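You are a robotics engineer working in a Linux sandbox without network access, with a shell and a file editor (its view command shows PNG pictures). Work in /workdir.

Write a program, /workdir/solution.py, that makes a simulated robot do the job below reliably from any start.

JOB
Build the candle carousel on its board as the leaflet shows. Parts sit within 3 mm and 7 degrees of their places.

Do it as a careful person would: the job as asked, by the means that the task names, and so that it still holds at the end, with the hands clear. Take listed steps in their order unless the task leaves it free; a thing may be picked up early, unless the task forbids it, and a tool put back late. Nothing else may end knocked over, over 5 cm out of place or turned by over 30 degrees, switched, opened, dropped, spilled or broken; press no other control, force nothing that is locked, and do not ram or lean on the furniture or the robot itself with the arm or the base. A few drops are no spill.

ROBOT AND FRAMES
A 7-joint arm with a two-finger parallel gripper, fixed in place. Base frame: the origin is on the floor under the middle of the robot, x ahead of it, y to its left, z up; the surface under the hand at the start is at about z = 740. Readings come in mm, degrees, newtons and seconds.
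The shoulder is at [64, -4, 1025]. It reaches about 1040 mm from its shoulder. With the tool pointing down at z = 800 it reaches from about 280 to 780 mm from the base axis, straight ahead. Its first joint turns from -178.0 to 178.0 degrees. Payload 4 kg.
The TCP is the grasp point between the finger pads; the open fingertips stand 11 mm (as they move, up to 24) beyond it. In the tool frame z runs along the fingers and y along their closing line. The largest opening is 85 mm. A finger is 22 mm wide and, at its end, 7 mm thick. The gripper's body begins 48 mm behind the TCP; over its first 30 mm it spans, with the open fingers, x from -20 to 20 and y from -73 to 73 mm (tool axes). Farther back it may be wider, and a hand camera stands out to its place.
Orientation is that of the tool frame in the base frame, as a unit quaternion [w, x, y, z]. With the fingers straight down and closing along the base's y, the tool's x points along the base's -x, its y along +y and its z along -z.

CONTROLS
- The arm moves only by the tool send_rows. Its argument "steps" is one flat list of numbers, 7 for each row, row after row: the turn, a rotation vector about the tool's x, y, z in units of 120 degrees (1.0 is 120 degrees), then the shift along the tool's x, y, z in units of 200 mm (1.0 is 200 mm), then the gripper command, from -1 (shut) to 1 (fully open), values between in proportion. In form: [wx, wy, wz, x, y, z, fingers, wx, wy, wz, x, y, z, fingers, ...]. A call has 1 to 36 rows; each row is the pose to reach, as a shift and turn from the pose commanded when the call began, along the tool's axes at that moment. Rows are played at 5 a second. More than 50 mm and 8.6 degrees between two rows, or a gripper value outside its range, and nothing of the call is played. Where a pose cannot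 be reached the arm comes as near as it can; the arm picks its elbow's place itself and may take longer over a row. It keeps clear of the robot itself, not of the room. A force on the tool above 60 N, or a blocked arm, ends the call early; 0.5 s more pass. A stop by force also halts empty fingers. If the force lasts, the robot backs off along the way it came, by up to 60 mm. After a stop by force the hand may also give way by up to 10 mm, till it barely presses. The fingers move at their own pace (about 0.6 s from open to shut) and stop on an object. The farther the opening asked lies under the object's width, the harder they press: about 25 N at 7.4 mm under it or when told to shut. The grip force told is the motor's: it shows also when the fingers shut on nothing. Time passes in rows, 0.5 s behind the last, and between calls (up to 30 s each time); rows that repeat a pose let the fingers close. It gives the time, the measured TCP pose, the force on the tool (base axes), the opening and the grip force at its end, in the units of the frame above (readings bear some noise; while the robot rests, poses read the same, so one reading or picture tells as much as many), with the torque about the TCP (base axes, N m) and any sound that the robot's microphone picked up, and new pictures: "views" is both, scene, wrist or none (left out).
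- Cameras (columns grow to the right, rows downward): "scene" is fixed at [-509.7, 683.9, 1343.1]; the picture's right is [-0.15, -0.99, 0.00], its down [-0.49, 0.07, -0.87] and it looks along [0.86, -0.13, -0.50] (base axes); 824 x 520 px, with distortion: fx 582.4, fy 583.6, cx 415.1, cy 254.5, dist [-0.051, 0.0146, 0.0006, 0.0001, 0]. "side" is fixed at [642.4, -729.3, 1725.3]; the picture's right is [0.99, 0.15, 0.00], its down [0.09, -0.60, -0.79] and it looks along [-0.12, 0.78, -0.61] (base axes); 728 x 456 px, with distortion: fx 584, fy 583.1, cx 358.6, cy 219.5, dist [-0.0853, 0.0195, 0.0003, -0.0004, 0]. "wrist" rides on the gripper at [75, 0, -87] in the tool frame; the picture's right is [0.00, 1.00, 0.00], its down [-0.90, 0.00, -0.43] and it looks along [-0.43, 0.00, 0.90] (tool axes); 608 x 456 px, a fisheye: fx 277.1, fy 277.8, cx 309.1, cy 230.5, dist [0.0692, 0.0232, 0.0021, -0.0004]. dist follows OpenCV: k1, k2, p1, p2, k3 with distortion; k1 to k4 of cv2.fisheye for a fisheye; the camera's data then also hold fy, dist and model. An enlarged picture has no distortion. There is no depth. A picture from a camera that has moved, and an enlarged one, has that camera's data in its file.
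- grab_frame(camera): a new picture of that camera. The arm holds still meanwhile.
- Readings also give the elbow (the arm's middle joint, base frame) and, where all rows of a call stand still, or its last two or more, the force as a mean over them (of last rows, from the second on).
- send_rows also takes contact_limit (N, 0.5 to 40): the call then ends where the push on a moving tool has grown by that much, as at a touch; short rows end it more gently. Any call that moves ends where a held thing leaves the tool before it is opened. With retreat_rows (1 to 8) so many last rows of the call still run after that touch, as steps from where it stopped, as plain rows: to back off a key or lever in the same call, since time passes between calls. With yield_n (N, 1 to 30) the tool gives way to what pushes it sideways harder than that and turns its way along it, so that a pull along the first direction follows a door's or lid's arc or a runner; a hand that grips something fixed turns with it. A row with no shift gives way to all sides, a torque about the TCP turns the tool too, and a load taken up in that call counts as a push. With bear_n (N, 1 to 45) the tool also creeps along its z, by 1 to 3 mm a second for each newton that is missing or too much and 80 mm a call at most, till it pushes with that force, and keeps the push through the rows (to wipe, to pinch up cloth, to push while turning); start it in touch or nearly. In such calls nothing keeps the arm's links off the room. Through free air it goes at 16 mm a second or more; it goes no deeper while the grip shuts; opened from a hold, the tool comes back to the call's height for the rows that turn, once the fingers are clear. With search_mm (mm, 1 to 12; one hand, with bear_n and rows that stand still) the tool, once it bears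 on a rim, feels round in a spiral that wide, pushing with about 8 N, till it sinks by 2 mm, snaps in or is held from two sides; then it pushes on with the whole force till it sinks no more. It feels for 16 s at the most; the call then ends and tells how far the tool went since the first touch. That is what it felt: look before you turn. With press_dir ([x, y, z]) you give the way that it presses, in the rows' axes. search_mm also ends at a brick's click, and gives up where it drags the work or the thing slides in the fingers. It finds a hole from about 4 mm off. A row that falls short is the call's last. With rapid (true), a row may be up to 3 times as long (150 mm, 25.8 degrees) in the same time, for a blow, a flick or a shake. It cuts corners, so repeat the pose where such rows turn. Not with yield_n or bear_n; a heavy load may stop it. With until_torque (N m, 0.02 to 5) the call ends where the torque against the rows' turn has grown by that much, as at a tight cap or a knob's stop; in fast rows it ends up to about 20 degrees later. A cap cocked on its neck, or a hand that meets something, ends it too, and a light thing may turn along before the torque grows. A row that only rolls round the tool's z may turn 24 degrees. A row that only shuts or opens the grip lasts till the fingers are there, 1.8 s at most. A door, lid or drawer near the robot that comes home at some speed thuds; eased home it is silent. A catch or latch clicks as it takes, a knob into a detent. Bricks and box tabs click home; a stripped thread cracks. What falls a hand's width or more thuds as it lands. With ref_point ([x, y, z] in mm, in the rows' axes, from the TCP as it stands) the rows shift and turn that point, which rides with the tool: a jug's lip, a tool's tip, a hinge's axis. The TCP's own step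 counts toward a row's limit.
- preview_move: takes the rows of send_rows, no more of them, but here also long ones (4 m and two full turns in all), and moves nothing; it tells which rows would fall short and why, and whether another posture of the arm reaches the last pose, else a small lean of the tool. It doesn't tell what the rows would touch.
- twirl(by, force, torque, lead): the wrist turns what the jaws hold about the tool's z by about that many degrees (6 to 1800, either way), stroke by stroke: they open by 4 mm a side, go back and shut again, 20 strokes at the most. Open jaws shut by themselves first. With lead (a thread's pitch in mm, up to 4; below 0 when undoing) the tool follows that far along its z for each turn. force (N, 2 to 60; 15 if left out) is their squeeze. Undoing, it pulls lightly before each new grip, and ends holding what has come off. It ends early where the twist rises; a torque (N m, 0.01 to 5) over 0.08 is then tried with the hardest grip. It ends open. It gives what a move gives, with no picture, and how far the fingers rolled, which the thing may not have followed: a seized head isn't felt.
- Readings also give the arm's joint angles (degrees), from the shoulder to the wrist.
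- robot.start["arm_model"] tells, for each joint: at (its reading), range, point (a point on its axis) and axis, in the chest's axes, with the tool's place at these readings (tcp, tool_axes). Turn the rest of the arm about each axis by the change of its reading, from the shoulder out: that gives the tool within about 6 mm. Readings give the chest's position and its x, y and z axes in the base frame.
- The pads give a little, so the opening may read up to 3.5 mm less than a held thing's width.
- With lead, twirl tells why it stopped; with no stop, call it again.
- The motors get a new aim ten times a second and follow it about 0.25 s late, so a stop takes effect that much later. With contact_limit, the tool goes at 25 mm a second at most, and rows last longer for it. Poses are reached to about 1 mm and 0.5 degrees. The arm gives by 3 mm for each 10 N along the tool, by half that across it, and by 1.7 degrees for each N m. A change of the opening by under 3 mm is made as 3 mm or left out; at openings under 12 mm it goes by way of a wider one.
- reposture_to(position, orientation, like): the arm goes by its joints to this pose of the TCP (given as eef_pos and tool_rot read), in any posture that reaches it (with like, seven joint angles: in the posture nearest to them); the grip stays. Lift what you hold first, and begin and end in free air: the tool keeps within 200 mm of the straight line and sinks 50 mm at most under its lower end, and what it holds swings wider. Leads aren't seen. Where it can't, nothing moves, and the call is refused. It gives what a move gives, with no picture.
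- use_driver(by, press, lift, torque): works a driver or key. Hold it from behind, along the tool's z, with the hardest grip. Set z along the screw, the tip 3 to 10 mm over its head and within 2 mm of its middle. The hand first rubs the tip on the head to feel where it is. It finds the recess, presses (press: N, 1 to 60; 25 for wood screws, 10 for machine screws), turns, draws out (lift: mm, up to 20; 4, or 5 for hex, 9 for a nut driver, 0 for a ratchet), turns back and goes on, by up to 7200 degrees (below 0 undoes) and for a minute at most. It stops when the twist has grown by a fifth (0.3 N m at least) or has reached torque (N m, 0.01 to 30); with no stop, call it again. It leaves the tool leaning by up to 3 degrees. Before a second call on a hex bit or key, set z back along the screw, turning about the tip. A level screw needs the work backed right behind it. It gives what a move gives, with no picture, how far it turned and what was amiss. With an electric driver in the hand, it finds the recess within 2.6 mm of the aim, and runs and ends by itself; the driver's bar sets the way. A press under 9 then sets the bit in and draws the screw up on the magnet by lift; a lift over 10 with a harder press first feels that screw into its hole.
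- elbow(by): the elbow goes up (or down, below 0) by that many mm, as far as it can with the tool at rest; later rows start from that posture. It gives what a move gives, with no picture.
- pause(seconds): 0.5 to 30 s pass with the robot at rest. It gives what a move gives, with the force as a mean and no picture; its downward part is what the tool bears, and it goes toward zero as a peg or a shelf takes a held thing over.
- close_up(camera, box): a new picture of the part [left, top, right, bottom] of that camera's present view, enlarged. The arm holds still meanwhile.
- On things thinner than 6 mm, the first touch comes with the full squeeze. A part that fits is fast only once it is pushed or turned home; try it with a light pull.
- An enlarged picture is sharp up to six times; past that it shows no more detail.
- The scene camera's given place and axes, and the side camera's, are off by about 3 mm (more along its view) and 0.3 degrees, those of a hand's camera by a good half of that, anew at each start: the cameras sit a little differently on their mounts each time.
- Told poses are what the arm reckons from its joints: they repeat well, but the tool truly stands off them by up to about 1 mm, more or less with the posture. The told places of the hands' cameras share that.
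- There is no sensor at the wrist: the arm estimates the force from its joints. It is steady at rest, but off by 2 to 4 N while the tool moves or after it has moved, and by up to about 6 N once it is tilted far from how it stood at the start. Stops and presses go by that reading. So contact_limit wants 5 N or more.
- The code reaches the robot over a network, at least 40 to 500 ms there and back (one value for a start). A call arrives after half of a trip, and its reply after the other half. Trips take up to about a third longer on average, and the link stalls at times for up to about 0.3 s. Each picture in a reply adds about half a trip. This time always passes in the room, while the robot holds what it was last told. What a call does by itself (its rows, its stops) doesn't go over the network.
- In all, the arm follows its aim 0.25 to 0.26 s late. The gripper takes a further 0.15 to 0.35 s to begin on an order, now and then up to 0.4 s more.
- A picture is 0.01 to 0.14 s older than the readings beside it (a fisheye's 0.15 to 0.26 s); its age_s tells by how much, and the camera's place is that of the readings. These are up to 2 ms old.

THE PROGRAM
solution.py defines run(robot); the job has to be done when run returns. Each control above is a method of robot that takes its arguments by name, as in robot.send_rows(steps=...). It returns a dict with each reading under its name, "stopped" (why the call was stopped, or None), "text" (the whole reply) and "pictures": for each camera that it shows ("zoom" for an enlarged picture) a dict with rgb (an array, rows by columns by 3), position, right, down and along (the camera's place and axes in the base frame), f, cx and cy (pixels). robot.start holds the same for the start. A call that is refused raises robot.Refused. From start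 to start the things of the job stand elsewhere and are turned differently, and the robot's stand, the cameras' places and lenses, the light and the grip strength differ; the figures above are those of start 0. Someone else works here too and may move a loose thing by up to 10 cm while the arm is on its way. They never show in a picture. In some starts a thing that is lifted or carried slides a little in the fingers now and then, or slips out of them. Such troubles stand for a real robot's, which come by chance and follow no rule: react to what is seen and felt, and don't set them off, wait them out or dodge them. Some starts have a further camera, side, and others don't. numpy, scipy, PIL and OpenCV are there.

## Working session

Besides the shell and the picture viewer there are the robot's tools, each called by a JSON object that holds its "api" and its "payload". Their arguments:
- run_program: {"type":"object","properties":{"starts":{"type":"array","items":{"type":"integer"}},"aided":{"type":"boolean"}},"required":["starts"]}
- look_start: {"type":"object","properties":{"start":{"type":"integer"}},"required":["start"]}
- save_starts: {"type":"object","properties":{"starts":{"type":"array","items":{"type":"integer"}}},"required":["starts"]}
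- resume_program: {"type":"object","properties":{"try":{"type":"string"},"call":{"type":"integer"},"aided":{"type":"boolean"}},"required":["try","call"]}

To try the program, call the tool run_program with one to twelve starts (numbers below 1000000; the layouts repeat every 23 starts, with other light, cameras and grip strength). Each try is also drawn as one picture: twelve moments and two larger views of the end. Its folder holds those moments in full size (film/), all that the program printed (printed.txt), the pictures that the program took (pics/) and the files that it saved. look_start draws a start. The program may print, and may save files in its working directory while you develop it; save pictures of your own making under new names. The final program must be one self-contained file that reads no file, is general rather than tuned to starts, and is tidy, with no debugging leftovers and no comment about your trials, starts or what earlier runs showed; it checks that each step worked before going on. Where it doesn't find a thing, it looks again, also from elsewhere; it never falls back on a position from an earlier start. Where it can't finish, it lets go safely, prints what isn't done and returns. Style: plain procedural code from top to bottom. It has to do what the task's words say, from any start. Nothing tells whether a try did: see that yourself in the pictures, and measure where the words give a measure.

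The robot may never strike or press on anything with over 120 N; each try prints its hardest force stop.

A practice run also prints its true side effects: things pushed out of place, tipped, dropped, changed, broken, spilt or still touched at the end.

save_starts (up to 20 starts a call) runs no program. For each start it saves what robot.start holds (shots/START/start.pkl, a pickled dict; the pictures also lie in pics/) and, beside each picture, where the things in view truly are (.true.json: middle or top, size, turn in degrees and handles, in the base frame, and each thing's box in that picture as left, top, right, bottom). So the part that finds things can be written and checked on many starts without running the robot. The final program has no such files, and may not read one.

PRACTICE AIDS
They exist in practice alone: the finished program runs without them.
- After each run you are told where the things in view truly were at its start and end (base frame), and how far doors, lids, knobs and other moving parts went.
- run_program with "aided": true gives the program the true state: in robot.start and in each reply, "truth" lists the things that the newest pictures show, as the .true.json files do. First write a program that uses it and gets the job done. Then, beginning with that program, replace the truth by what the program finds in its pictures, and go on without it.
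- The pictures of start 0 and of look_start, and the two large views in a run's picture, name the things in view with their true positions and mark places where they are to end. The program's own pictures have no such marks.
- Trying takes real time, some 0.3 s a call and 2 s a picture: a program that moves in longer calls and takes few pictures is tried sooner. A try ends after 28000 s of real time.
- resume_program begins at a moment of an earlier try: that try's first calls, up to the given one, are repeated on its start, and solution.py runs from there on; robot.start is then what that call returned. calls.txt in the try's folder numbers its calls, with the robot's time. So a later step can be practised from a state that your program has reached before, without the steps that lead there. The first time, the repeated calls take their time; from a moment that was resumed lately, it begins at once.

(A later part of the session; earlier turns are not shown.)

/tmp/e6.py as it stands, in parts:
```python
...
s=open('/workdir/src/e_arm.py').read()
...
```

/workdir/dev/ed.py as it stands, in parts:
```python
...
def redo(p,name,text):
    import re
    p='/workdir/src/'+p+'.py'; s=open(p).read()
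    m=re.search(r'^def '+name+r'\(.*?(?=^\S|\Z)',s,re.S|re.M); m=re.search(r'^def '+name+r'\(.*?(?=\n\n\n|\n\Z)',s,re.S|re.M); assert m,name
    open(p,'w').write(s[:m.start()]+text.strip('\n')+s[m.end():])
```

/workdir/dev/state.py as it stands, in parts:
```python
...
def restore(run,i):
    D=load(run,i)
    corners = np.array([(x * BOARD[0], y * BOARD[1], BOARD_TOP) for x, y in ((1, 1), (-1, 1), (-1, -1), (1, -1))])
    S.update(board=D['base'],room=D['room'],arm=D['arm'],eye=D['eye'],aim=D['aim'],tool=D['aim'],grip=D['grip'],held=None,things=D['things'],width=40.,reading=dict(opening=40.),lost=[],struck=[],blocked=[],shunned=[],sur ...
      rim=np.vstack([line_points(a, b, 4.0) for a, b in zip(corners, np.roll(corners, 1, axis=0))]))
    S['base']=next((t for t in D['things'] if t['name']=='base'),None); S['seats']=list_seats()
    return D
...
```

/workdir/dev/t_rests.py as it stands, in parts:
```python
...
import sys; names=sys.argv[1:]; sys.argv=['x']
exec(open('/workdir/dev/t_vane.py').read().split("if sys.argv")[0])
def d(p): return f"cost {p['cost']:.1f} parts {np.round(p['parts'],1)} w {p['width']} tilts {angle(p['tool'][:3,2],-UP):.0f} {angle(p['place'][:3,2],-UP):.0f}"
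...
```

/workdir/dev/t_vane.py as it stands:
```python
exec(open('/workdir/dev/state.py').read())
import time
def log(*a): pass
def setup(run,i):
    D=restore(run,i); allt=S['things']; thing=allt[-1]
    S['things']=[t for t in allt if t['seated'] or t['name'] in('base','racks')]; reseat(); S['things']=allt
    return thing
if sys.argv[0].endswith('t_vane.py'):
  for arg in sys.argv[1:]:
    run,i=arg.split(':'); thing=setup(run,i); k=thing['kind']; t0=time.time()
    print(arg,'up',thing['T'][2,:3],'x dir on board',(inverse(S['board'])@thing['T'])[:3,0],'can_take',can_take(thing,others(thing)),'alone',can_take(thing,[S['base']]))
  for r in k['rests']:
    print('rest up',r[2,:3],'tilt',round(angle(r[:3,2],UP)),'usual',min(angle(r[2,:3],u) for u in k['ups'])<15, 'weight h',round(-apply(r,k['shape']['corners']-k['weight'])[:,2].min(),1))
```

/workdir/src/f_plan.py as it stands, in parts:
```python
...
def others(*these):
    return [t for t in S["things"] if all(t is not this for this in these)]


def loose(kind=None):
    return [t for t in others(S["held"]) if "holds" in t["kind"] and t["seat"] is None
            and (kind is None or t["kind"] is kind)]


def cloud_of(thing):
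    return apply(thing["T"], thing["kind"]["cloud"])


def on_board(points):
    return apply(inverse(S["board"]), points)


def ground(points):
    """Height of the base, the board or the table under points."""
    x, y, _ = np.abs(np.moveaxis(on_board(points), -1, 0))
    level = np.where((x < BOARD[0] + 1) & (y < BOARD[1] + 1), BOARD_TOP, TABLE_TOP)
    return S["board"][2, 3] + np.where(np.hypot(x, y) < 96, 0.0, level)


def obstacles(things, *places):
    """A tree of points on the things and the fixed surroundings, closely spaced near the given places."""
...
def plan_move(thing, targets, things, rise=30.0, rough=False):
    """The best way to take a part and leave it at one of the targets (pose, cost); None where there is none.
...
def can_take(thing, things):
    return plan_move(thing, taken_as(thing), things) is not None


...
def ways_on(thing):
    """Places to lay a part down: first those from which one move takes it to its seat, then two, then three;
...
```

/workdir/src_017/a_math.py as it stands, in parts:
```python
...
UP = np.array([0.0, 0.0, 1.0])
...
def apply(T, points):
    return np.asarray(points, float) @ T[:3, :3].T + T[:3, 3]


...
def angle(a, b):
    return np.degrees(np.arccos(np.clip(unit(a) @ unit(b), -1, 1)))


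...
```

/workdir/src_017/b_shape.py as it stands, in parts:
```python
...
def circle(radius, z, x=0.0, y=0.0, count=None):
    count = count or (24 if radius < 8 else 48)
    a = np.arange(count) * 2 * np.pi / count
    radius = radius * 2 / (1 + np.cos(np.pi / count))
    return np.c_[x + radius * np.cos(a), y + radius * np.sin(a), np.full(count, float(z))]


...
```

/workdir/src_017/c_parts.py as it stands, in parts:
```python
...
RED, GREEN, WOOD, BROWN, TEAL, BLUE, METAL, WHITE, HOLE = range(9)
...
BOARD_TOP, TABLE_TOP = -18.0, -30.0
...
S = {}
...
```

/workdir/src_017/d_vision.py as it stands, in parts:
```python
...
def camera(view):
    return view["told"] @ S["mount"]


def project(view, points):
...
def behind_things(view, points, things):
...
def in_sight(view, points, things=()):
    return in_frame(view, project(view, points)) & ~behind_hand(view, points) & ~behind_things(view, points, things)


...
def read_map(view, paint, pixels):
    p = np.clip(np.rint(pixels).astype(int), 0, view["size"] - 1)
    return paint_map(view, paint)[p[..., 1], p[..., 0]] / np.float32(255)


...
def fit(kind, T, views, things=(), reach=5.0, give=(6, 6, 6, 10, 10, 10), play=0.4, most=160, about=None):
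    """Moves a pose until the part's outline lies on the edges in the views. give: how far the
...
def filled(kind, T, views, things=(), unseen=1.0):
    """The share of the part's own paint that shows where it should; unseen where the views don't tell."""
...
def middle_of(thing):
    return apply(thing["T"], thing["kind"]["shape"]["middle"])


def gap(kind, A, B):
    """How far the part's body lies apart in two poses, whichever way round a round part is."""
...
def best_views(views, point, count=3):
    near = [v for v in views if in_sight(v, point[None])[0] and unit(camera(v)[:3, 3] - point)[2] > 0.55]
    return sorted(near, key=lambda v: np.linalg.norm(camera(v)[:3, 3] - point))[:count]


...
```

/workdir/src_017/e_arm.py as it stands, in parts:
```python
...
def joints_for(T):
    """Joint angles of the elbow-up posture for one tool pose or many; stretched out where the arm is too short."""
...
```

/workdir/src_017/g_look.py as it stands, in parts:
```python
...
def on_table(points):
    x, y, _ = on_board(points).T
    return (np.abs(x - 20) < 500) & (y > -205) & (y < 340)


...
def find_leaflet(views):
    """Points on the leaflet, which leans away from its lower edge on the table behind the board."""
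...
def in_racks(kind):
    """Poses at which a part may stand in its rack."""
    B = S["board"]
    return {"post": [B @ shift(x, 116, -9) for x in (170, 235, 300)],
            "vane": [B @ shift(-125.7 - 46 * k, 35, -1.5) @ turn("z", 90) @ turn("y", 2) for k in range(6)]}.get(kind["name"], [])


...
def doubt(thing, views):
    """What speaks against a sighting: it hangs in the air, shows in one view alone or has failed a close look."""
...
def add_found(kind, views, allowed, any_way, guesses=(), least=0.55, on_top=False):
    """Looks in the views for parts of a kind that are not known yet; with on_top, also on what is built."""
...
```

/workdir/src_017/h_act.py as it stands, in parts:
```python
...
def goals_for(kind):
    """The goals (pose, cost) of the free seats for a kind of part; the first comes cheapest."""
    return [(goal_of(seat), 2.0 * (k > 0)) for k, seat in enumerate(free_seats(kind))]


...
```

View /workdir/v/s.png

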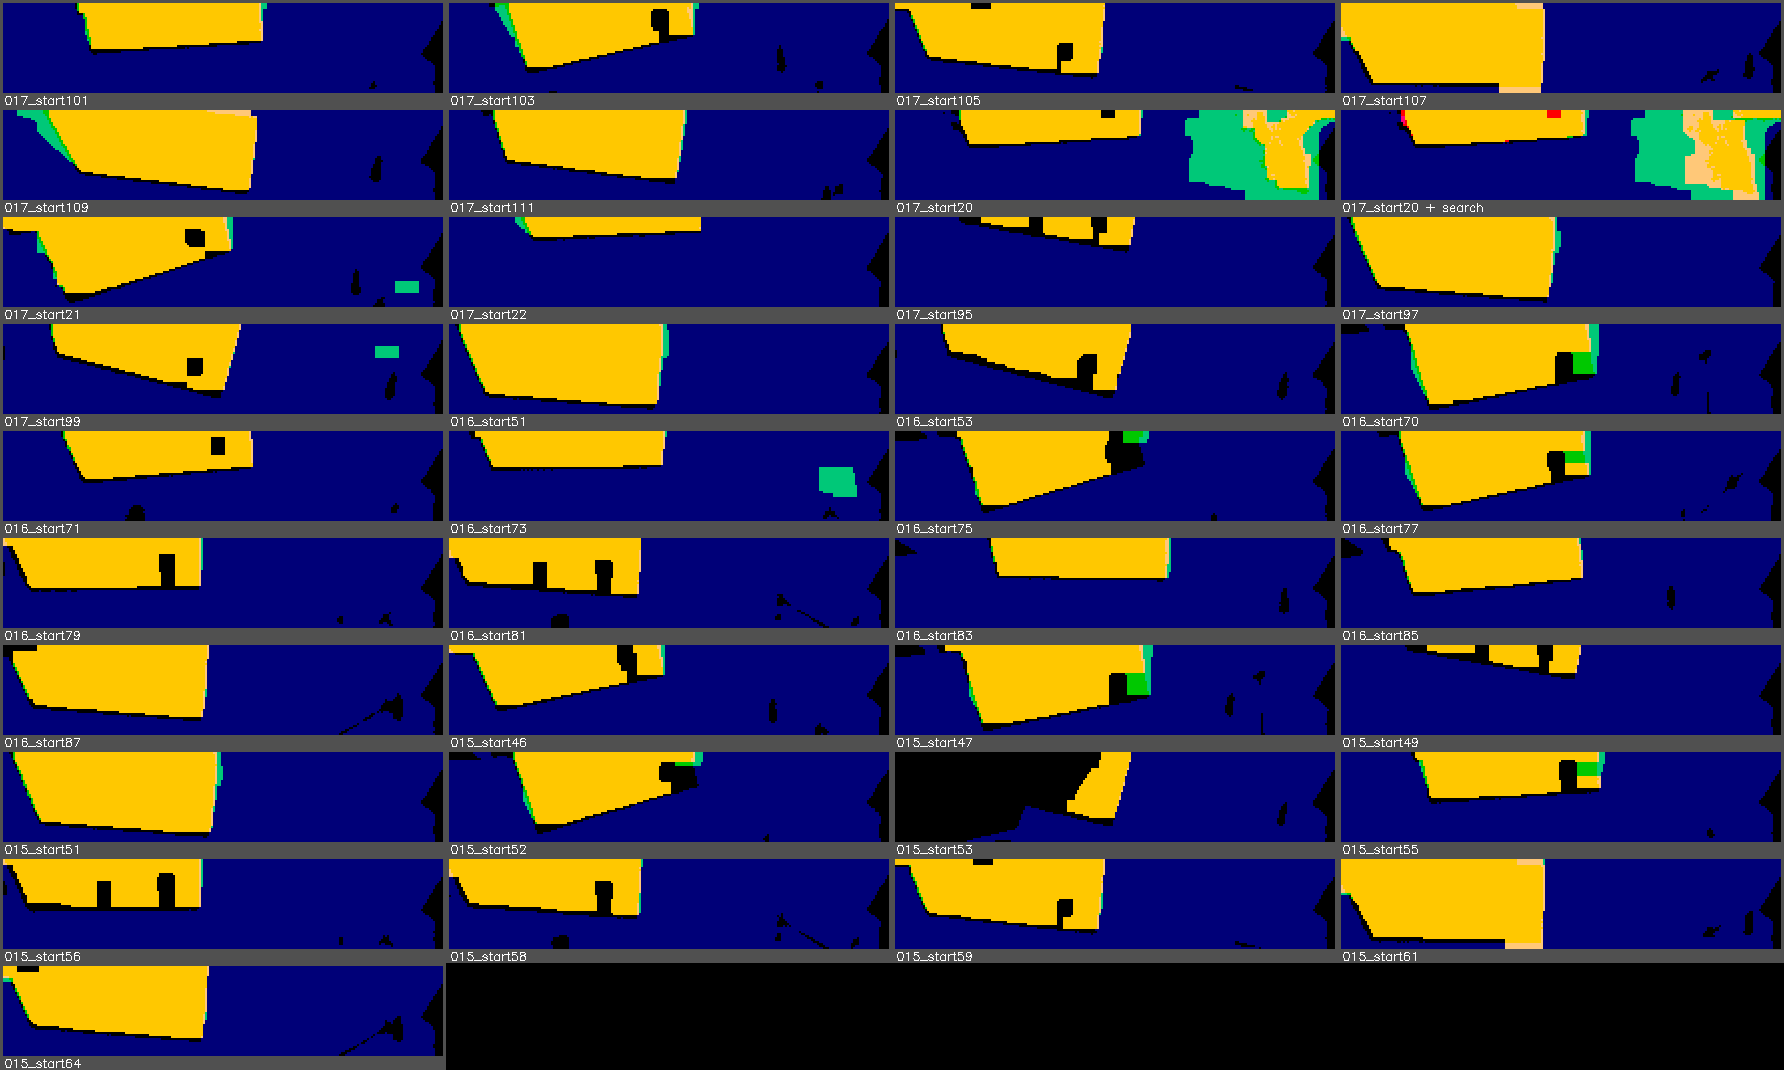

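```bash
cd /workdir; cat > /tmp/e.py <<'E'
exec(open('/workdir/dev/ed.py').read())
redo('g_look','find_leaflet','''def find_leaflet(views):
    """Points on the leaflet, which leans away from its lower edge behind the board. It stands where the
    widest stretch of the table shows in no view; narrower ones are glare or cloths."""
    grid = np.stack(np.meshgrid(np.arange(-650, 450, 5.0), np.arange(175, 400, 5.0), [TABLE_TOP]), -1)[:, :, 0]
    points = apply(S["board"], grid.reshape(-1, 3))
    blue = np.full(len(points), -1.0)
    for view in views:
        facing = (points - camera(view)[:3, 3]) @ S["board"][:3, :3] @ [0, 1, -0.42] > 0
        seen = np.flatnonzero(in_sight(view, points) & facing)
        seen = seen[~behind_things(view, points[seen], loose())]
        blue[seen] = np.maximum(blue[seen], read_map(view, BLUE, project(view, points[seen])))
    covered = np.uint8((blue >= 0) & (blue < 0.8)).reshape(grid.shape[:2])
    count, labels, stats, _ = cv2.connectedComponentsWithStats(cv2.morphologyEx(covered, cv2.MORPH_OPEN, np.ones((5, 11))))
    paper = labels == max(range(1, count), key=lambda k: stats[k, cv2.CC_STAT_WIDTH], default=-1)
    edge = grid[paper.argmax(0), np.arange(paper.shape[1])][paper.any(0)]
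    return apply(S["board"], (edge[:, None] + np.outer(np.arange(0, 285, 6), [0, 0.42, 1])).reshape(-1, 3))
''')
E
cat dev/ed.py; python /tmp/e.py; cat > /tmp/t23.py <<'E'
exec(open('/workdir/dev/t_vane.py').read().split("if sys.argv")[0])
import glob,os
runs=sum((sorted(glob.glob(f'/workdir/runs/{r}_start*')) for r in ('017','016','015','013')),[])
img=np.full((6*170,8*240,3),255,np.uint8)
for n,r in enumerate(runs):
    run=r.split('/')[-1]
    f=sorted(glob.glob(r+'/keep/*survey*'))
    if not f: print(run,'no survey'); continue
    D=restore(run,os.path.basename(f[0])[:3])
    ox,oy=(n%8)*240+140,(n//8)*170+100
    cv2.rectangle(img,(ox-76,oy-33),(ox+76,oy+33),(0,0,0),1)
    for room,col in ((S['room'],(0,0,255)),(find_leaflet(D['views']),(0,140,0))):
        P=on_board(room); e=P[P[:,2]<-29]
        for x,y,_ in e: cv2.circle(img,(int(ox+x/5),int(oy-y/5)),1,col,-1)
    cv2.putText(img,run,(ox-70,oy+10),0,0.5,(0,0,0))
cv2.imwrite('/workdir/v/s.png',img)
E
python /tmp/t23.py
```

```text
def sub(p,a,b,n=1):
    p='/workdir/src/'+p+'.py' if '/' not in p else p
    s=open(p).read(); assert s.count(a)>=1,(p,a); assert n==0 or s.count(a)==n,('count',s.count(a),a); open(p,'w').write(s.replace(a,b))
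def redo(p,name,text):
    import re
    p='/workdir/src/'+p+'.py'; s=open(p).read()
    m=re.search(r'^def '+name+r'\(.*?(?=^\S|\Z)',s,re.S|re.M); m=re.search(r'^def '+name+r'\(.*?(?=\n\n\n|\n\Z)',s,re.S|re.M); assert m,name
    open(p,'w').write(s[:m.start()]+text.strip('\n')+s[m.end():])
```

View /workdir/v/s.png

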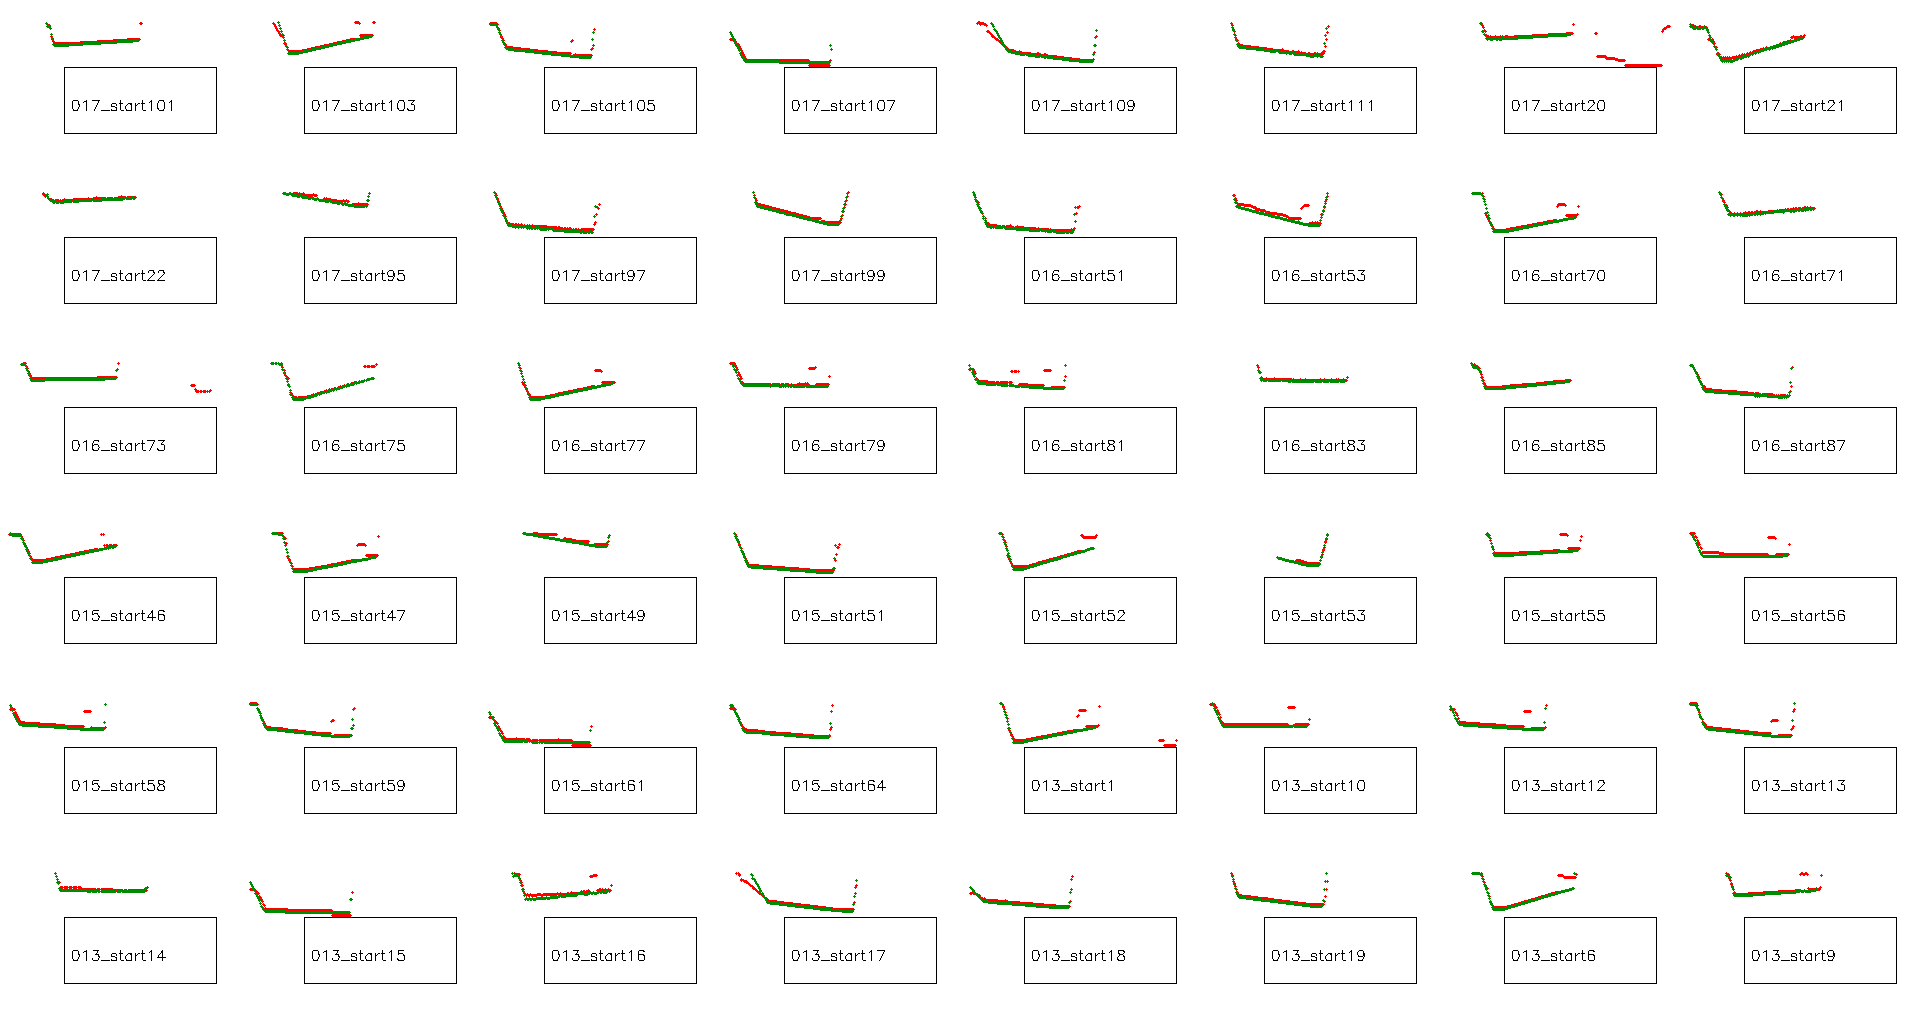

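```bash
cd /workdir; cat > /tmp/t20.py <<'E'
exec(open('/workdir/dev/t_vane.py').read().split("if sys.argv")[0])
D=restore('017_start20','002'); room=find_leaflet(D['views'])
th=setup('017_start20','100'); S['room']=room
why(th)
import time; t0=time.time()
p=plan_move(th,goals_for(th['kind']),others(th),124.)
print(p and (p['cost'],p['parts'],angle(p['tool'][:3,2],-UP),joints_for(p['tool'])),time.time()-t0)
print(can_take(th,others(th)))
for targets in ways_on(th):
    p=plan_move(th,targets,others(th)); print(len(targets),p and (p['cost'],p['parts'],angle(p['tool'][:3,2],-UP),joints_for(p['tool'])),time.time()-t0)
    if p: break
E
python /tmp/t20.py; grep -a "^found" runs/017_start20/log.txt | head -20; sed -n 225,450p src/d_vision.py
```

```text
spindle at [396.48 277.62 -17.26] r 862 up [0.94 0.33 0.12] low 0.5 n 9286 ease ok 1403 max 34.0 ground ok 1772 both 156 hand max 25.0 156 of 156
None 0.1344599723815918
True
7 (np.float64(6.501649015133681), (np.float64(0.880720187437267), np.float64(0.7599894939141666), np.float64(4.860939333782248)), np.float64(36.68780513469867), array([ 15.37,  74.65,   0.  ,  37.3 , -28.37,  38.69,  47.53])) 1.9938971996307373
found hub False [(array([-199.,  -30.,    7.]), np.float64(0.91))]
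found post False [(array([171., 115.,  63.]), np.float64(0.92)), (array([236., 115.,  62.]), np.float64(0.85))]
found tealight False [(array([-210., -163.,  -10.]), np.float64(0.92)), (array([-133.,  -72.,  -11.]), np.float64(0.91)), (array([-306.,  -46.,  -10.]), np.float64(0.91)), (array([-340., -176.,  -13.]), np.float64(0.91))]
found tree False [(array([157., 157.,  18.]), np.float64(0.96)), (array([ 361., -142.,   18.]), np.float64(0.92)), (array([449., -20., -20.]), np.float64(0.9))]
found turntable False [(array([260., -52.,   8.]), np.float64(0.72))]
found beam False [(array([185., -75., -12.]), np.float64(0.98))]
found spindle False []
found vane False [(array([-262.,   84.,   -0.]), np.float64(0.95)), (array([-354.,   84.,   -0.]), np.float64(0.95)), (array([-170.,   84.,   -1.]), np.float64(0.85)), (array([-216.,   84.,    8.]), np.float64(0.85)), (array([-308.,   84.,   -1.]), np.float64(0.84))]
found spindle True [(array([285., 158.,  -5.]), np.float64(0.57)), (array([433., 254., -17.]), np.float64(0.46))]
found vane True [(array([473.,  71., -26.]), np.float64(0.6)), (array([434., 173., -20.]), np.float64(0.54)), (array([519.,  74., -22.]), np.float64(0.53)), (array([-117.,   84.,    6.]), np.float64(0.52)), (array([484., 321., -22.]), np.float64(0.51)), (array([489., 154., -29.]), np.float64(0.47)), (array([471.,  95.,   0.]), np.float64(0.45))]
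found tealight True [(array([-187.,  -87.,  -10.]), np.float64(0.91))]
found spindle True []
found spindle True []
found spindle True []
found spindle True []
found spindle True []
found spindle True [(array([397., 277., -17.]), np.float64(0.71))]
    edges = kind["shape"]["edges"]
    rims = edges[(edges[:, 12] == HOLE) & (edges[:, 6:9] @ T[2, :3] > 0.5)]
    if not len(rims):
        return T
    inside, outside = rims[:, :3] - 1.5 * rims[:, 9:12], rims[:, :3] + 2.5 * rims[:, 9:12]
    angles = np.arange(-180 / kind["count"], 180 / kind["count"], 3 if kind["round"] else 45)
    turns, scores = [T @ turn("z", a) for a in angles], -np.abs(angles) / 100
    for view in views:
        light = np.log(view["levels"][0].max(2) + 20.0)
        points = np.array([[apply(A, ring) for ring in (inside, outside)] for A in turns])
        seen = in_sight(view, points.reshape(-1, 3), things).reshape(len(turns), 2, -1).all(1)
        p = np.clip(project(view, points).round().astype(int), 0, view["size"] - 1)
        values = light[p[..., 1], p[..., 0]]
        scores += (np.clip(values[:, 1] - values[:, 0], -0.6, 0.6) * seen).sum(1)
    return turns[scores.argmax()]


# ---------------------------------------------------------------- searching pictures for parts

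def template(kind, eye):
    """Outline points in the part's own paint and their outward directions, roughly as seen from eye."""
    key = tuple(np.rint(unit(eye - kind["shape"]["middle"]) * 4).astype(int))
    if key not in kind["outlines"]:
        rows = outline_points(kind["shape"], kind["shape"]["middle"] + 280 * unit(np.add(key, 0.01)), 120)
        rows = rows[(rows[:, 6] == kind["paint"]) & (rows[:, 7] == 0)]
        if len(rows) < 12:
            rows = np.c_[np.tile(kind["shape"]["middle"], (12, 1)), np.zeros((12, 5))]
        kind["outlines"][key] = rows[np.linspace(0, len(rows), 48, endpoint=False).astype(int), :6]
    return kind["outlines"][key]


def either_side(view, kind, poses, rows):
    """Pixels just inside and just outside the outline, for many poses at once."""
    X = rows[..., :3] @ poses[:, :3, :3].transpose(0, 2, 1) + poses[:, None, :3, 3]
    u = project(view, X)
    n = unit(project(view, X + rows[..., 3:6] @ poses[:, :3, :3].transpose(0, 2, 1)) - u)
    return u - 2.2 * n, u + 3.0 * n


def contrast(kind, inside, outside):
    gain = 5 if kind["paint"] == WHITE else 1.5
    return np.clip(gain * (inside - outside), -0.3, 1) * np.minimum(2 * inside, 1) * 0.75 + 0.25 * inside


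def search_turns(kind, any_way):
    """Ways in which a loose part commonly lies, or may lie at all, about a point in its paint,
    with that point's height over the support."""
    shape = kind["shape"]
    skin = shape["skin"][shape["skin"][:, 6] == kind["paint"], :3]
    anchor = np.array([60, 0, 6]) if kind["name"] == "vane" else skin.mean(0)
    turns, heights = [], []
    for rest in kind["rests"]:
        if not any_way and min(angle(rest[2, :3], up) for up in kind["ups"]) > 15:
            continue
        span = np.linalg.norm(apply(rest, shape["corners"] - anchor)[:, :2], axis=1).max()
        if kind["round"] and abs(rest[2, 2]) > 0.99:
            leans = [(0, 0)] + [(a, yaw) for a in (18, 36) for yaw in range(0, 360, 40) if shape["radius"] < 55]
            ways = [turn("z", yaw) @ turn("y", a) @ rest for a, yaw in leans]
        else:
            whole = {"base": 45, "beam": 180}.get(kind["name"], 360)
            ways = [turn("z", yaw) @ rest for yaw in np.arange(0, whole, min(230 / span, 20))]
        turns += [T @ shift(*-anchor) for T in ways]
        heights += [-apply(rest, shape["corners"] - anchor)[:, 2].min()] * len(ways)
    return np.array(turns), np.array(heights)


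def sightings(kind, view, allowed, level, any_way):
    """Rough poses, each with a score, of what looks like the part in one view.
    allowed tells which points of the plane z = level are to be searched."""
    if any_way not in kind["turns"]:
        kind["turns"][any_way] = search_turns(kind, any_way)
    turns, heights = kind["turns"][any_way]
    like, eye = paint_map(view, kind["paint"]), camera(view)[:3, 3]
    flat = np.pad(like, 400).ravel()
    spacing = 4 if kind["paint"] == WHITE else 3
    pixels = np.argwhere(like[::spacing, ::spacing] > 130)[:, ::-1] * spacing
    points = on_level(view, pixels, level + 10)
    pixels = pixels[allowed(points) & in_sight(view, points)] if len(pixels) else pixels
    tiles = pixels // 36 @ [1, 100]
    found = []
    for tile in np.unique(tiles):
        seeds = pixels[tiles == tile]
        if len(seeds) < 3:
            continue
        middle = seeds.mean(0, keepdims=True)
        poses = turns.copy()
        poses[:, :3, 3] += on_level(view, middle, level + heights)
        eyes = np.einsum("kji,kj->ki", poses[:, :3, :3], eye - poses[:, :3, 3])
        rows = np.array([template(kind, e) for e in eyes])
        inside, outside = (np.rint(np.clip(p - middle, -399, 399)).astype(np.int32) @ np.int32([1, like.shape[1] + 800])
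                           for p in either_side(view, kind, poses, rows))
        at = ((seeds + 400) @ [1, like.shape[1] + 800]).astype(np.int32)
        rough = flat[at[:, None, None] + inside[:, ::4]].sum(2, np.int16)
        rough -= flat[at[:, None, None] + outside[:, ::4]].sum(2, np.int16) // 2
        i, k = np.unravel_index(np.argsort(-rough, axis=None)[:500], rough.shape)
        scores = contrast(kind, flat[at[i, None] + inside[k]] / 255, flat[at[i, None] + outside[k]] / 255).mean(1)
        for best in np.argsort(-scores)[:40:4]:
            if scores[best] > 0.4:
                place = on_level(view, seeds[i[best], None], level + heights[k[best]])[0]
                found.append((scores[best], moved(turns[k[best]], place), view))
    return found


def settle(kind, T, views, things, along):
    """Random search near a rough pose for the best contrast in all views; along is the line of
    sight on which it was found."""
    chance = np.random.default_rng(1)
    middle, best = kind["shape"]["middle"], 0.0
    for spread in (1.0, 0.6, 0.35):
        poses = np.repeat(T[None], 200, 0)
        pivot = apply(T, middle)
        R = Rotation.from_rotvec(chance.normal(size=(200, 3)) * spread * [0.16, 0.16, 0.05]).as_matrix()
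        by = (chance.normal(size=(200, 3)) * 1.5 + chance.normal(size=(200, 1)) * 10 * along) * spread
        R[:20] = np.eye(3)
        by[:20] = np.linspace(-27, 30, 20)[:, None] * along * spread
        poses[:, :3, :3] = R @ T[:3, :3]
        poses[:, :3, 3] = pivot + by - poses[:, :3, :3] @ middle
        total, count = np.zeros(200), 8
        for view in views:
            rows = template(kind, apply(inverse(T), camera(view)[:3, 3]))
            rows = rows[in_sight(view, apply(T, rows[:, :3]), things)]
            inside, outside = (read_map(view, kind["paint"], p) for p in either_side(view, kind, poses, rows))
            total, count = total + contrast(kind, inside, outside).sum(1), count + len(rows)
        T, best = poses[total.argmax()], total.max() / count
    return T, best


def middle_of(thing):
    return apply(thing["T"], thing["kind"]["shape"]["middle"])


def gap(kind, A, B):
    """How far the part's body lies apart in two poses, whichever way round a round part is."""
    shape = kind["shape"]
    if kind["round"]:
        ends = shape["middle"] + np.outer([-1, 1], UP) * shape["radius"] * 0.8
        return np.linalg.norm(apply(A, ends) - apply(B, ends), axis=1).max()
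    corners = shape["corners"][::4]
    return min(np.linalg.norm(apply(A, corners) - apply(B @ twin, corners), axis=1).max() for twin in kind["twins"])


def doubles(thing, other, views):
    """Whether a part lies in another one, or shows in the very same place in all the views."""
    skin, shape = thing["kind"]["shape"]["skin"], other["kind"]["shape"]
    X = apply(thing["T"], skin[::len(skin) // 100 + 1, :3])
    points = apply(inverse(other["T"]), X)
    if np.linalg.norm(points - shape["middle"], axis=1).min() > shape["radius"] + 30:
        return False
    if np.mean(np.min([depth_outside(s, points) for s in shape["solids"]], axis=0) < 2.0) > 0.35:
        return True
    return thing["kind"]["paint"] == other["kind"]["paint"] and all(
        behind_things(v, X + 60 * unit(X - camera(v)[:3, 3]), [other]).mean() > 0.7 for v in views)


def best_views(views, point, count=3):
    near = [v for v in views if in_sight(v, point[None])[0] and unit(camera(v)[:3, 3] - point)[2] > 0.55]
    return sorted(near, key=lambda v: np.linalg.norm(camera(v)[:3, 3] - point))[:count]


def judged(kind, T, views, things, reach=5.0):
    """A part fitted from a rough pose, with its score."""
    T, share = fit(kind, T, views, things, reach, most=90)
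    if kind["count"] > 2 and share > 0.3:
        T, share = fit(kind, turned_to_marks(kind, T, views, things), views, things, 3.0, most=90)
    return dict(kind=kind, T=T, score=share * min(filled(kind, T, views, things) / 0.8, 1), seat=None, tries=0, misses=0)


def detect(kind, views, things, areas, floor, guesses=(), any_way=False):
    """All that passes for the part in the views and is none of the known things, best first.
    areas: pairs of a test for the points to search and about how high the part's support lies there.
    floor: gives the height of the ground under points."""
    rough = []
    for view, (allowed, level) in itertools.product(views, areas):
        def its_own(points, view=view, allowed=allowed):
            distances = [np.linalg.norm(points - camera(v)[:3, 3], axis=1) + 999 * ~in_sight(v, points) for v in views]
            mine = np.linalg.norm(points - camera(view)[:3, 3], axis=1)
            unknown = ~behind_things(view, points - 30 * unit(camera(view)[:3, 3] - points),
                                     [t for t in things if t["kind"]["paint"] == kind["paint"]])
            return allowed(points) & unknown & (mine < 1.08 * np.min(distances, axis=0))
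        rough += sightings(kind, view, its_own, level, any_way)
    rough = [(2.0, T, None) for T in guesses] + sorted(rough, key=lambda r: -r[0])
    tried, found = [], []
    for score, T, view in rough:
        middle = apply(T, kind["shape"]["middle"])
        near = best_views(views, middle)
        crowd = [t for t in found if np.linalg.norm(middle_of(t) - middle) < 25]
        if (not near or len(tried) > 55 + 15 * len(areas) + len(guesses) or len(crowd) > 3 or any(t["score"] > 0.9 for t in crowd)
                or any(gap(kind, T, other) < 9 for other in tried)):
            continue
        tried.append(T)
        if view is not None:
            T, score = settle(kind, T, near, things, unit(camera(view)[:3, 3] - middle))
        if score > 0.42:
            found.append(judged(kind, T, near, things))
        log("   try", kind["name"], middle.round(), round(score, 2), round(found[-1]["score"], 2) if score > 0.42 else "")  # DBG
    kept = []
    for thing in sorted(found, key=lambda t: -t["score"]):
        near, points = best_views(views, middle_of(thing)), apply(thing["T"], kind["cloud"])
        if (thing["score"] > 0.4 and (points[:, 2] - floor(points)).min() > -14
                and not any(doubles(thing, other, near) for other in kept + list(things))):
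            kept.append(thing)
    return kept


def calibrate(base, views):
    """Fits the base's pose and the hand camera's true place on its mount together, from views of
    the base with the hand turned in different ways. Gives the share of the outline that fits."""
    stiffness = 1 / np.r_[9, 9, 9, 0.05, 0.05, 3, 1.5, 1.5, 1.5, 0.2, 0.2, 0.2, np.full(3 * len(views), 0.35)] ** 2
    drift = np.zeros((len(views), 3))
    for reach in (7, 5, 4, 3, 2, 1.4, 1, 0.8, 0.8):
        T, terms = base["T"], []
        for k, view in enumerate(views):
            X, N, offset, trust, size = find_edges(view, moved(T, drift[k]), seen_outline(base["kind"], T, view, (), 400), reach)
            sideways = N @ camera(view)[:3, :3]
            J = np.zeros((len(X), len(stiffness)))
            J[:, :3], J[:, 3:6], J[:, 12 + 3 * k:15 + 3 * k] = N, np.radians(np.cross(X - T[:3, 3], N)), N
            J[:, 6:9], J[:, 9:12] = -sideways, -np.radians(np.cross(apply(inverse(camera(view)), X), sideways))
            terms.append((J, offset, trust, size))
        J, offset, trust, size = map(np.concatenate, zip(*terms))
        scale = np.maximum(0.35 * reach, np.hypot(size, 0.15))
        pull = -np.r_[0, 0, 0, np.degrees(rotvec(swing(UP, T[:3, 2])))[:2], 0, S["mount"][:3, 3],
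                      np.degrees(rotvec(S["mount"][:3, :3])), drift.ravel()]
        x = solve_step(J, offset, 0.3 * trust / scale ** 2, scale, stiffness, pull)
        base["T"], drift = nudged(T, T[:3, 3], x), drift + x[12:].reshape(-1, 3)
        S["mount"] = S["mount"] @ pose(spin(np.radians(x[9:12])), x[6:9])
    return np.mean(np.abs(offset - J @ x) < 0.5)
```

```bash
cd /workdir; grep -a "try vane" runs/017_start20/log.txt | head -8; cat > /tmp/t24.py <<'E'
exec(open('/workdir/dev/t_vane.py').read().split("if sys.argv")[0])
D=restore('017_start20','002'); views=D['views']; k=S['kinds']['vane']
rest=[t for t in S['things'] if t['kind'] is not k]
for T in in_racks(k):
    near=best_views(views,apply(T,k['shape']['middle']))
    A,share=fit(k,T,near,rest,5.0,most=90)
    print([[i for i,v in enumerate(views) if v is n][0] for n in near],round(share,2),round(filled(k,A,near,rest),2),gap(k,A,T).round(1),[round(filled(k,A,[v],rest),2) for v in near],[round(fit(k,T,[v],rest,5.0,most=90)[1],2) for v in near])
T=in_racks(k)[0]; ims=[]
for v in best_views(views,apply(T,k['shape']['middle'])):
    p=project(v,apply(T,k['shape']['middle'])[None])[0].astype(int)
    im=np.pad(v['levels'][0],((90,90),(90,90),(0,0)))[p[1]:p[1]+180,p[0]:p[0]+180]; ims.append(cv2.resize(im,None,fx=3,fy=3))
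cv2.imwrite('/workdir/v/s.png',np.hstack(ims)[...,::-1])
E
python /tmp/t24.py; sed -n 110,224p src/d_vision.py
```

```text
   try vane [355. 548. 768.] 2.0 0.36
   try vane [322. 580. 768.] 2.0 0.85
   try vane [290. 613. 768.] 2.0 0.82
   try vane [257. 645. 768.] 2.0 0.95
   try vane [225. 678. 768.] 2.0 0.84
   try vane [192. 710. 768.] 2.0 0.95
   try vane [223. 677. 764.] 0.78 0.82
   try vane [759. 112. 764.] 0.77 0.61
[6, 7, 3] 0.67 0.42 3.5 [np.float64(0.33), np.float64(0.39), np.float64(0.64)] [np.float64(0.61), np.float64(0.61), np.float64(0.71)]
[6, 7, 5] 0.86 0.88 2.1 [np.float64(0.83), np.float64(0.94), np.float64(0.88)] [np.float64(0.83), np.float64(0.82), np.float64(0.84)]
[6, 5, 7] 0.81 0.86 2.3 [np.float64(0.81), np.float64(0.85), np.float64(1.0)] [np.float64(0.81), np.float64(0.72), np.float64(0.85)]
[5, 6, 4] 0.95 0.91 3.3 [np.float64(0.87), np.float64(0.95), np.float64(0.91)] [np.float64(0.93), np.float64(0.94), np.float64(0.93)]
[5, 6, 4] 0.85 0.97 2.5 [np.float64(0.96), np.float64(0.98), np.float64(0.96)] [np.float64(0.81), np.float64(0.84), np.float64(0.79)]
[5, 6, 4] 0.95 0.95 3.3 [np.float64(0.93), np.float64(1.0), np.float64(0.91)] [np.float64(0.93), np.float64(0.92), np.float64(0.92)]
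    return paint_map(view, paint)[p[..., 1], p[..., 0]] / np.float32(255)


# ---------------------------------------------------------------- fitting a shape to pictures

def seen_outline(kind, T, view, things, most):
    rows = outline_points(kind["shape"], apply(inverse(T), camera(view)[:3, 3]), most)
    return rows[in_sight(view, apply(T, rows[:, :3]), things)] if len(rows) else rows


def find_edges(view, T, rows, reach):
    """Looks for the edge that belongs to each outline point, up to reach (mm) either side of it.
    Gives the points, their outward directions, the edges' offsets in mm, a trust and mm per pixel."""
    X, N = apply(T, rows[:, :3]), rows[:, 3:6] @ T[:3, :3].T
    u = project(view, X)
    n = project(view, X + 0.02 * N) - u
    size = 0.02 / np.linalg.norm(n, axis=1)
    n = unit(n)
    span = max(reach / np.median(size), 2.5)
    level = int(np.clip(np.log2(span / 5), 0, 3))
    count = int(min(np.ceil(2 * span / 2 ** level), 40))
    t = 0.5 * np.arange(-count - 6, count + 7)
    rgb = np.zeros((len(u), len(t), 3), np.float32)
    for aside in (-1.2, 0, 1.2):
        P = ((u / 2 ** level + aside * n[:, ::-1] * [1, -1])[:, None] + n[:, None] * t[:, None]).astype(np.float32)
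        rgb += cv2.remap(view["levels"][level], P[..., 0], P[..., 1], cv2.INTER_LINEAR, borderMode=cv2.BORDER_REPLICATE)
    rgb /= 3
    paint, inner = rows[:, 6].astype(int)[:, None], rows[:, 7:8]
    step = (rgb[:, 8:-4] - rgb[:, 4:-8]) / np.sqrt(rgb[:, 6:-6].mean(2, keepdims=True) + 40)
    rise = step.mean(2)
    strength = np.sqrt(rise ** 2 + 3 * step.var(2))
    like = ndimage.uniform_filter1d(likeness(rgb, paint), 3, axis=1)
    inside, outside = np.maximum(like, 0.7 * darkness(rgb))[:, 1:-11], like[:, 11:-1]
    fitting = np.maximum(0.1 + 0.9 * inside, 0.25 * (paint == BROWN)) * (1 - 0.75 * outside * (1 - inner))
    fitting = np.where(paint == WHITE, np.where(inside > outside + 0.03, 1.0, 0.35), fitting)
    fitting = np.where(paint == METAL, 0.15, fitting)
    fitting = np.where(paint == HOLE, np.where(rise > 0, 0.8, 0.1), fitting)
    peak = (strength >= np.roll(strength, 1, 1)) & (strength >= np.roll(strength, -1, 1))
    peak[:, [0, -1]] = False
    t = t[6:-6]
    worth = peak * fitting * strength / (strength + 1.0)
    k = (worth * np.exp(-0.7 * (t / t[-1]) ** 2)).argmax(1).clip(1, len(t) - 2)
    i = np.arange(len(u))
    a, b, c = strength[i, k - 1], strength[i, k], strength[i, k + 1]
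    offset = (t[k] + 0.5 * np.clip(0.5 * (a - c) / (a - 2 * b + c - 1e-9), -1, 1)) * 2 ** level * size
    return X, N, offset, worth[i, k] * in_frame(view, u), size


def solve_step(J, offsets, trust, scale, stiffness, pull):
    """Robust least squares: J x = offsets, with x drawn toward pull."""
    x = np.zeros(J.shape[1])
    for soft in (2.0, 1.4, 1.0, 1.0, 1.0):
        weight = trust / (1 + ((offsets - J @ x) / (soft * scale)) ** 2) ** 2
        x = np.linalg.solve(J.T @ (J * weight[:, None]) + np.diag(stiffness), J.T @ (weight * offsets) + stiffness * pull)
    return x


def nudged(T, pivot, x):
    return shift(*(pivot + x[:3])) @ pose(spin(np.radians(x[3:6]))) @ shift(*-pivot) @ T


def fit(kind, T, views, things=(), reach=5.0, give=(6, 6, 6, 10, 10, 10), play=0.4, most=160, about=None):
    """Moves a pose until the part's outline lies on the edges in the views. give: how far the
    pose is free to move (mm, and degrees about the part's middle or the given point); play: how far
    each view's own place may be off. Gives the pose and the share of the outline that was found."""
    first, middle = T, kind["shape"]["middle"] if about is None else apply(inverse(T), about)
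    stiffness = 1 / np.r_[give, np.full(3 * len(views), play), 0.1] ** 2
    drift, share = np.zeros((len(views), 3)), 0.0
    finest = min(np.linalg.norm(camera(v)[:3, 3] - apply(T, middle)) / v["f"][0] for v in views)
    last = min(reach, max(3 * finest, 0.6))
    for turn_number, r in enumerate(np.geomspace(reach, last, 6).tolist() + [last]):
        if turn_number % 2 == 0:
            outlines = [seen_outline(kind, T, v, things, most) for v in views]
        if sum(map(len, outlines)) < 12:
            return T, 0.0
        pivot, terms = apply(T, middle), []
        for k, (view, rows) in enumerate(zip(views, outlines)):
            if len(rows):
                X, N, offset, trust, size = find_edges(view, moved(T, drift[k]), rows, r)
                J = np.zeros((len(X), len(stiffness)))
                J[:, :3], J[:, 3:6], J[:, 6 + 3 * k:9 + 3 * k] = N, np.radians(np.cross(X - pivot, N)), N
                J[:, -1] = rows[:, 6] != HOLE
                terms.append((J, offset, trust, size, rows[:, 6], rows[:, 7], np.full(len(X), 400 / len(X))))
        J, offset, trust, size, paint, inner, cap = map(np.concatenate, zip(*terms))
        scale = np.maximum(0.35 * r, np.hypot(size, 0.15))
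        pull = np.r_[apply(first, middle) - pivot, np.degrees(rotvec(first[:3, :3] @ T[:3, :3].T)), -drift.ravel(), 0]
        x = solve_step(J, offset, trust * (1 - 0.5 * inner) * np.minimum(scale ** -2, cap), scale, stiffness, pull)
        T, drift = nudged(T, pivot, x), drift + x[6:-1].reshape(-1, 3)
        found = (np.abs(offset - J @ x) < np.hypot(1.2 * size, 0.25)) * np.clip(trust / 0.3, 0, 1)
        counts = np.where(paint == METAL, 0.1, 1 - inner)
        share = found @ counts / (counts.sum() + 4)
    return T, share


def filled(kind, T, views, things=(), unseen=1.0):
    """The share of the part's own paint that shows where it should; unseen where the views don't tell."""
    skin = kind["shape"]["skin"]
    skin = skin[skin[:, 6] == kind["paint"]]
    skin = skin[::len(skin) // 150 + 1]
    X, total, area = apply(T, skin[:, :3]), 3.0 * unseen, 3.0
    for view in views:
        facing = np.einsum("ij,ij->i", skin[:, 3:6] @ T[:3, :3].T, unit(camera(view)[:3, 3] - X))
        facing = facing * (facing > 0.3) * in_sight(view, X, things)
        pixels = np.clip(project(view, X).round().astype(int), 0, view["size"] - 1)
        rgb = view["levels"][0][pixels[None, :, 1], pixels[None, :, 0]].astype(np.float32)
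        facing = facing * (1 - 0.85 * darkness(rgb)[0])
        if kind["paint"] == WHITE and view["bend"] is None:
            rgb = rgb * np.clip(255 / np.percentile(view["levels"][3].min(2) + 1.0, 97), 1, 1.6)
        total += facing @ np.minimum(1.4 * likeness(rgb, kind["paint"])[0], 1)
        area += facing.sum()
    return total / area


def turned_to_marks(kind, T, views, things=()):
    """The turn about its own axis at which a part's holes lie on the darkest spots."""
```

View /workdir/v/s.png

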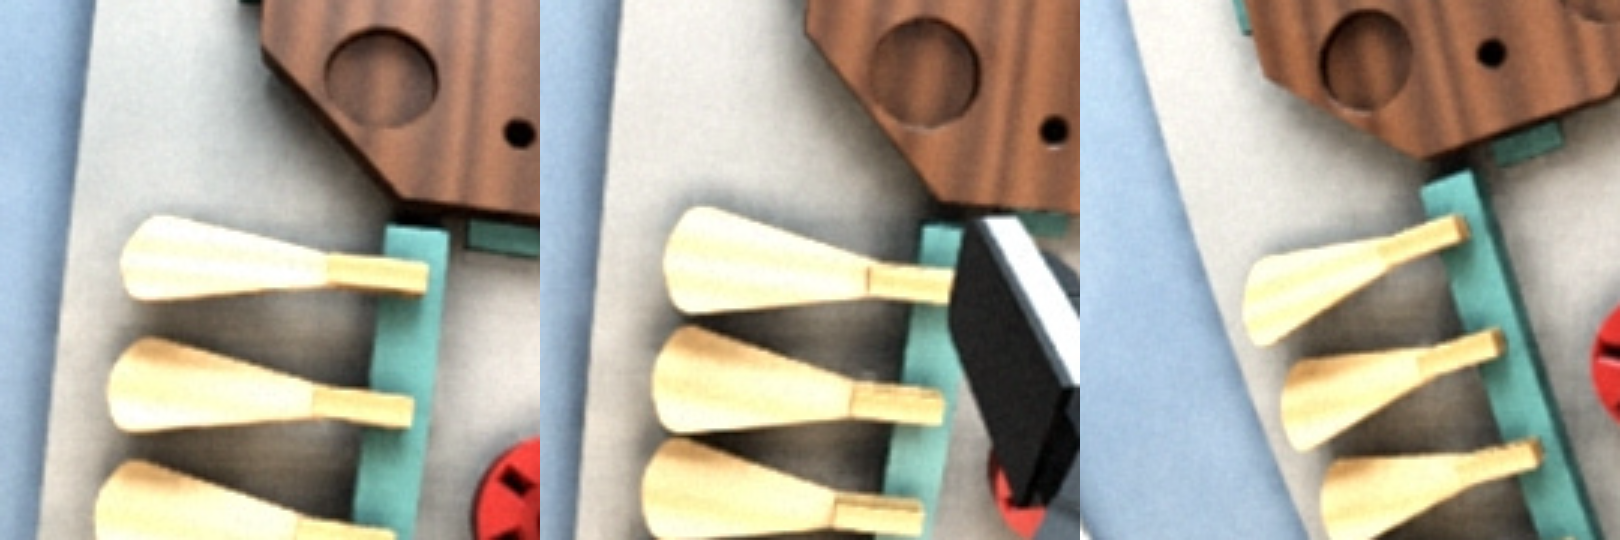

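```bash
cd /workdir; cat > /tmp/e.py <<'E'
exec(open('/workdir/dev/ed.py').read())
redo('g_look','doubt','''def doubt(thing, views):
    """What speaks against a sighting: it hangs in the air, shows in one view alone or has failed a close look.
    That it stands in its rack speaks for it."""
    kind, points, middle = thing["kind"], cloud_of(thing), middle_of(thing)
    afloat = min((points[:, 2] - ground(points)).min(), obstacles(S["things"]).query(points)[0].min()) > 15
    afloat |= not on_table(middle)
    alone = len(best_views(views, middle)) < 2
    failed = sum(t["kind"] is kind and gap(kind, t["T"], thing["T"]) < 15 for t in S["struck"])
    racked = any(np.linalg.norm(middle_of(dict(thing, T=T)) - middle) < 12 for T in in_racks(kind))
    return 0.25 * afloat + 0.12 * alone + 0.08 * failed - 0.15 * (racked and not failed)
''')
E
python /tmp/e.py; cat > /tmp/t25.py <<'E'
exec(open('/workdir/dev/t_vane.py').read().split("if sys.argv")[0])
def log(*a):
    if a[0]=='found': print(*a)
D=restore('017_start20','002'); views=D['views']; k=S['kinds']['vane']
S['things']=[t for t in S['things'] if t['kind'] is not k]
add_found(k, views, on_table, False, in_racks(k), 0.66)
add_found(k, views, on_table, True, least=0.45, on_top=True)
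E
python /tmp/t25.py; for r in runs/017_start*; do echo $r $(grep -a -c TROUBLE $r/log.txt); grep -a "TROUBLE" $r/log.txt | sort | uniq -c; done; grep -a "not in its place" runs/017_start*/log.txt
```

```text
found vane False [(array([-262.,   84.,   -0.]), np.float64(1.1)), (array([-354.,   84.,   -0.]), np.float64(1.1)), (array([-170.,   84.,   -1.]), np.float64(1.01)), (array([-216.,   84.,    8.]), np.float64(1.0)), (array([-308.,   84.,   -1.]), np.float64(1.0))]
found vane True [(array([423., 170., -11.]), np.float64(0.53)), (array([468.,  70., -25.]), np.float64(0.52)), (array([-117.,   84.,    6.]), np.float64(0.52)), (array([429., 305., -19.]), np.float64(0.51)), (array([485., 321., -23.]), np.float64(0.49)), (array([436., 172., -30.]), np.float64(0.49)), (array([492.,  70., -22.]), np.float64(0.47))]
runs/017_start101 0
runs/017_start103 2
      1 TROUBLE the beam has slipped out of the fingers
      1 TROUBLE the vane has slipped out of the fingers
runs/017_start105 0
runs/017_start107 0
runs/017_start109 3
      1 TROUBLE no room to lay the tree down
      1 TROUBLE the tree has slipped out of the fingers
      1 TROUBLE the vane has slipped out of the fingers
runs/017_start111 2
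      1 TROUBLE no room to lay the vane down
      1 TROUBLE the fingers missed the vane
runs/017_start20 26
     23 TROUBLE the hand can't get at the spindle
      1 TROUBLE the spindle is not where it was seen
      1 TROUBLE the tealight is not seen where it was
      1 TROUBLE the tealight is not where it was seen
runs/017_start21 1
      1 TROUBLE the tealight has slipped out of the fingers
runs/017_start22 1
      1 TROUBLE the beam sits badly in the fingers
runs/017_start95 0
runs/017_start97 0
runs/017_start99 1
      1 TROUBLE the tealight sits badly in the fingers
runs/017_start20/log.txt:not in its place spindle [285.24 158.11  -4.95] -1
runs/017_start20/log.txt:not in its place spindle [285.24 158.11  -4.95] -1
runs/017_start20/log.txt:not in its place spindle [285.24 158.11  -4.95] -1
runs/017_start20/log.txt:not in its place spindle [285.24 158.11  -4.95] -1
```

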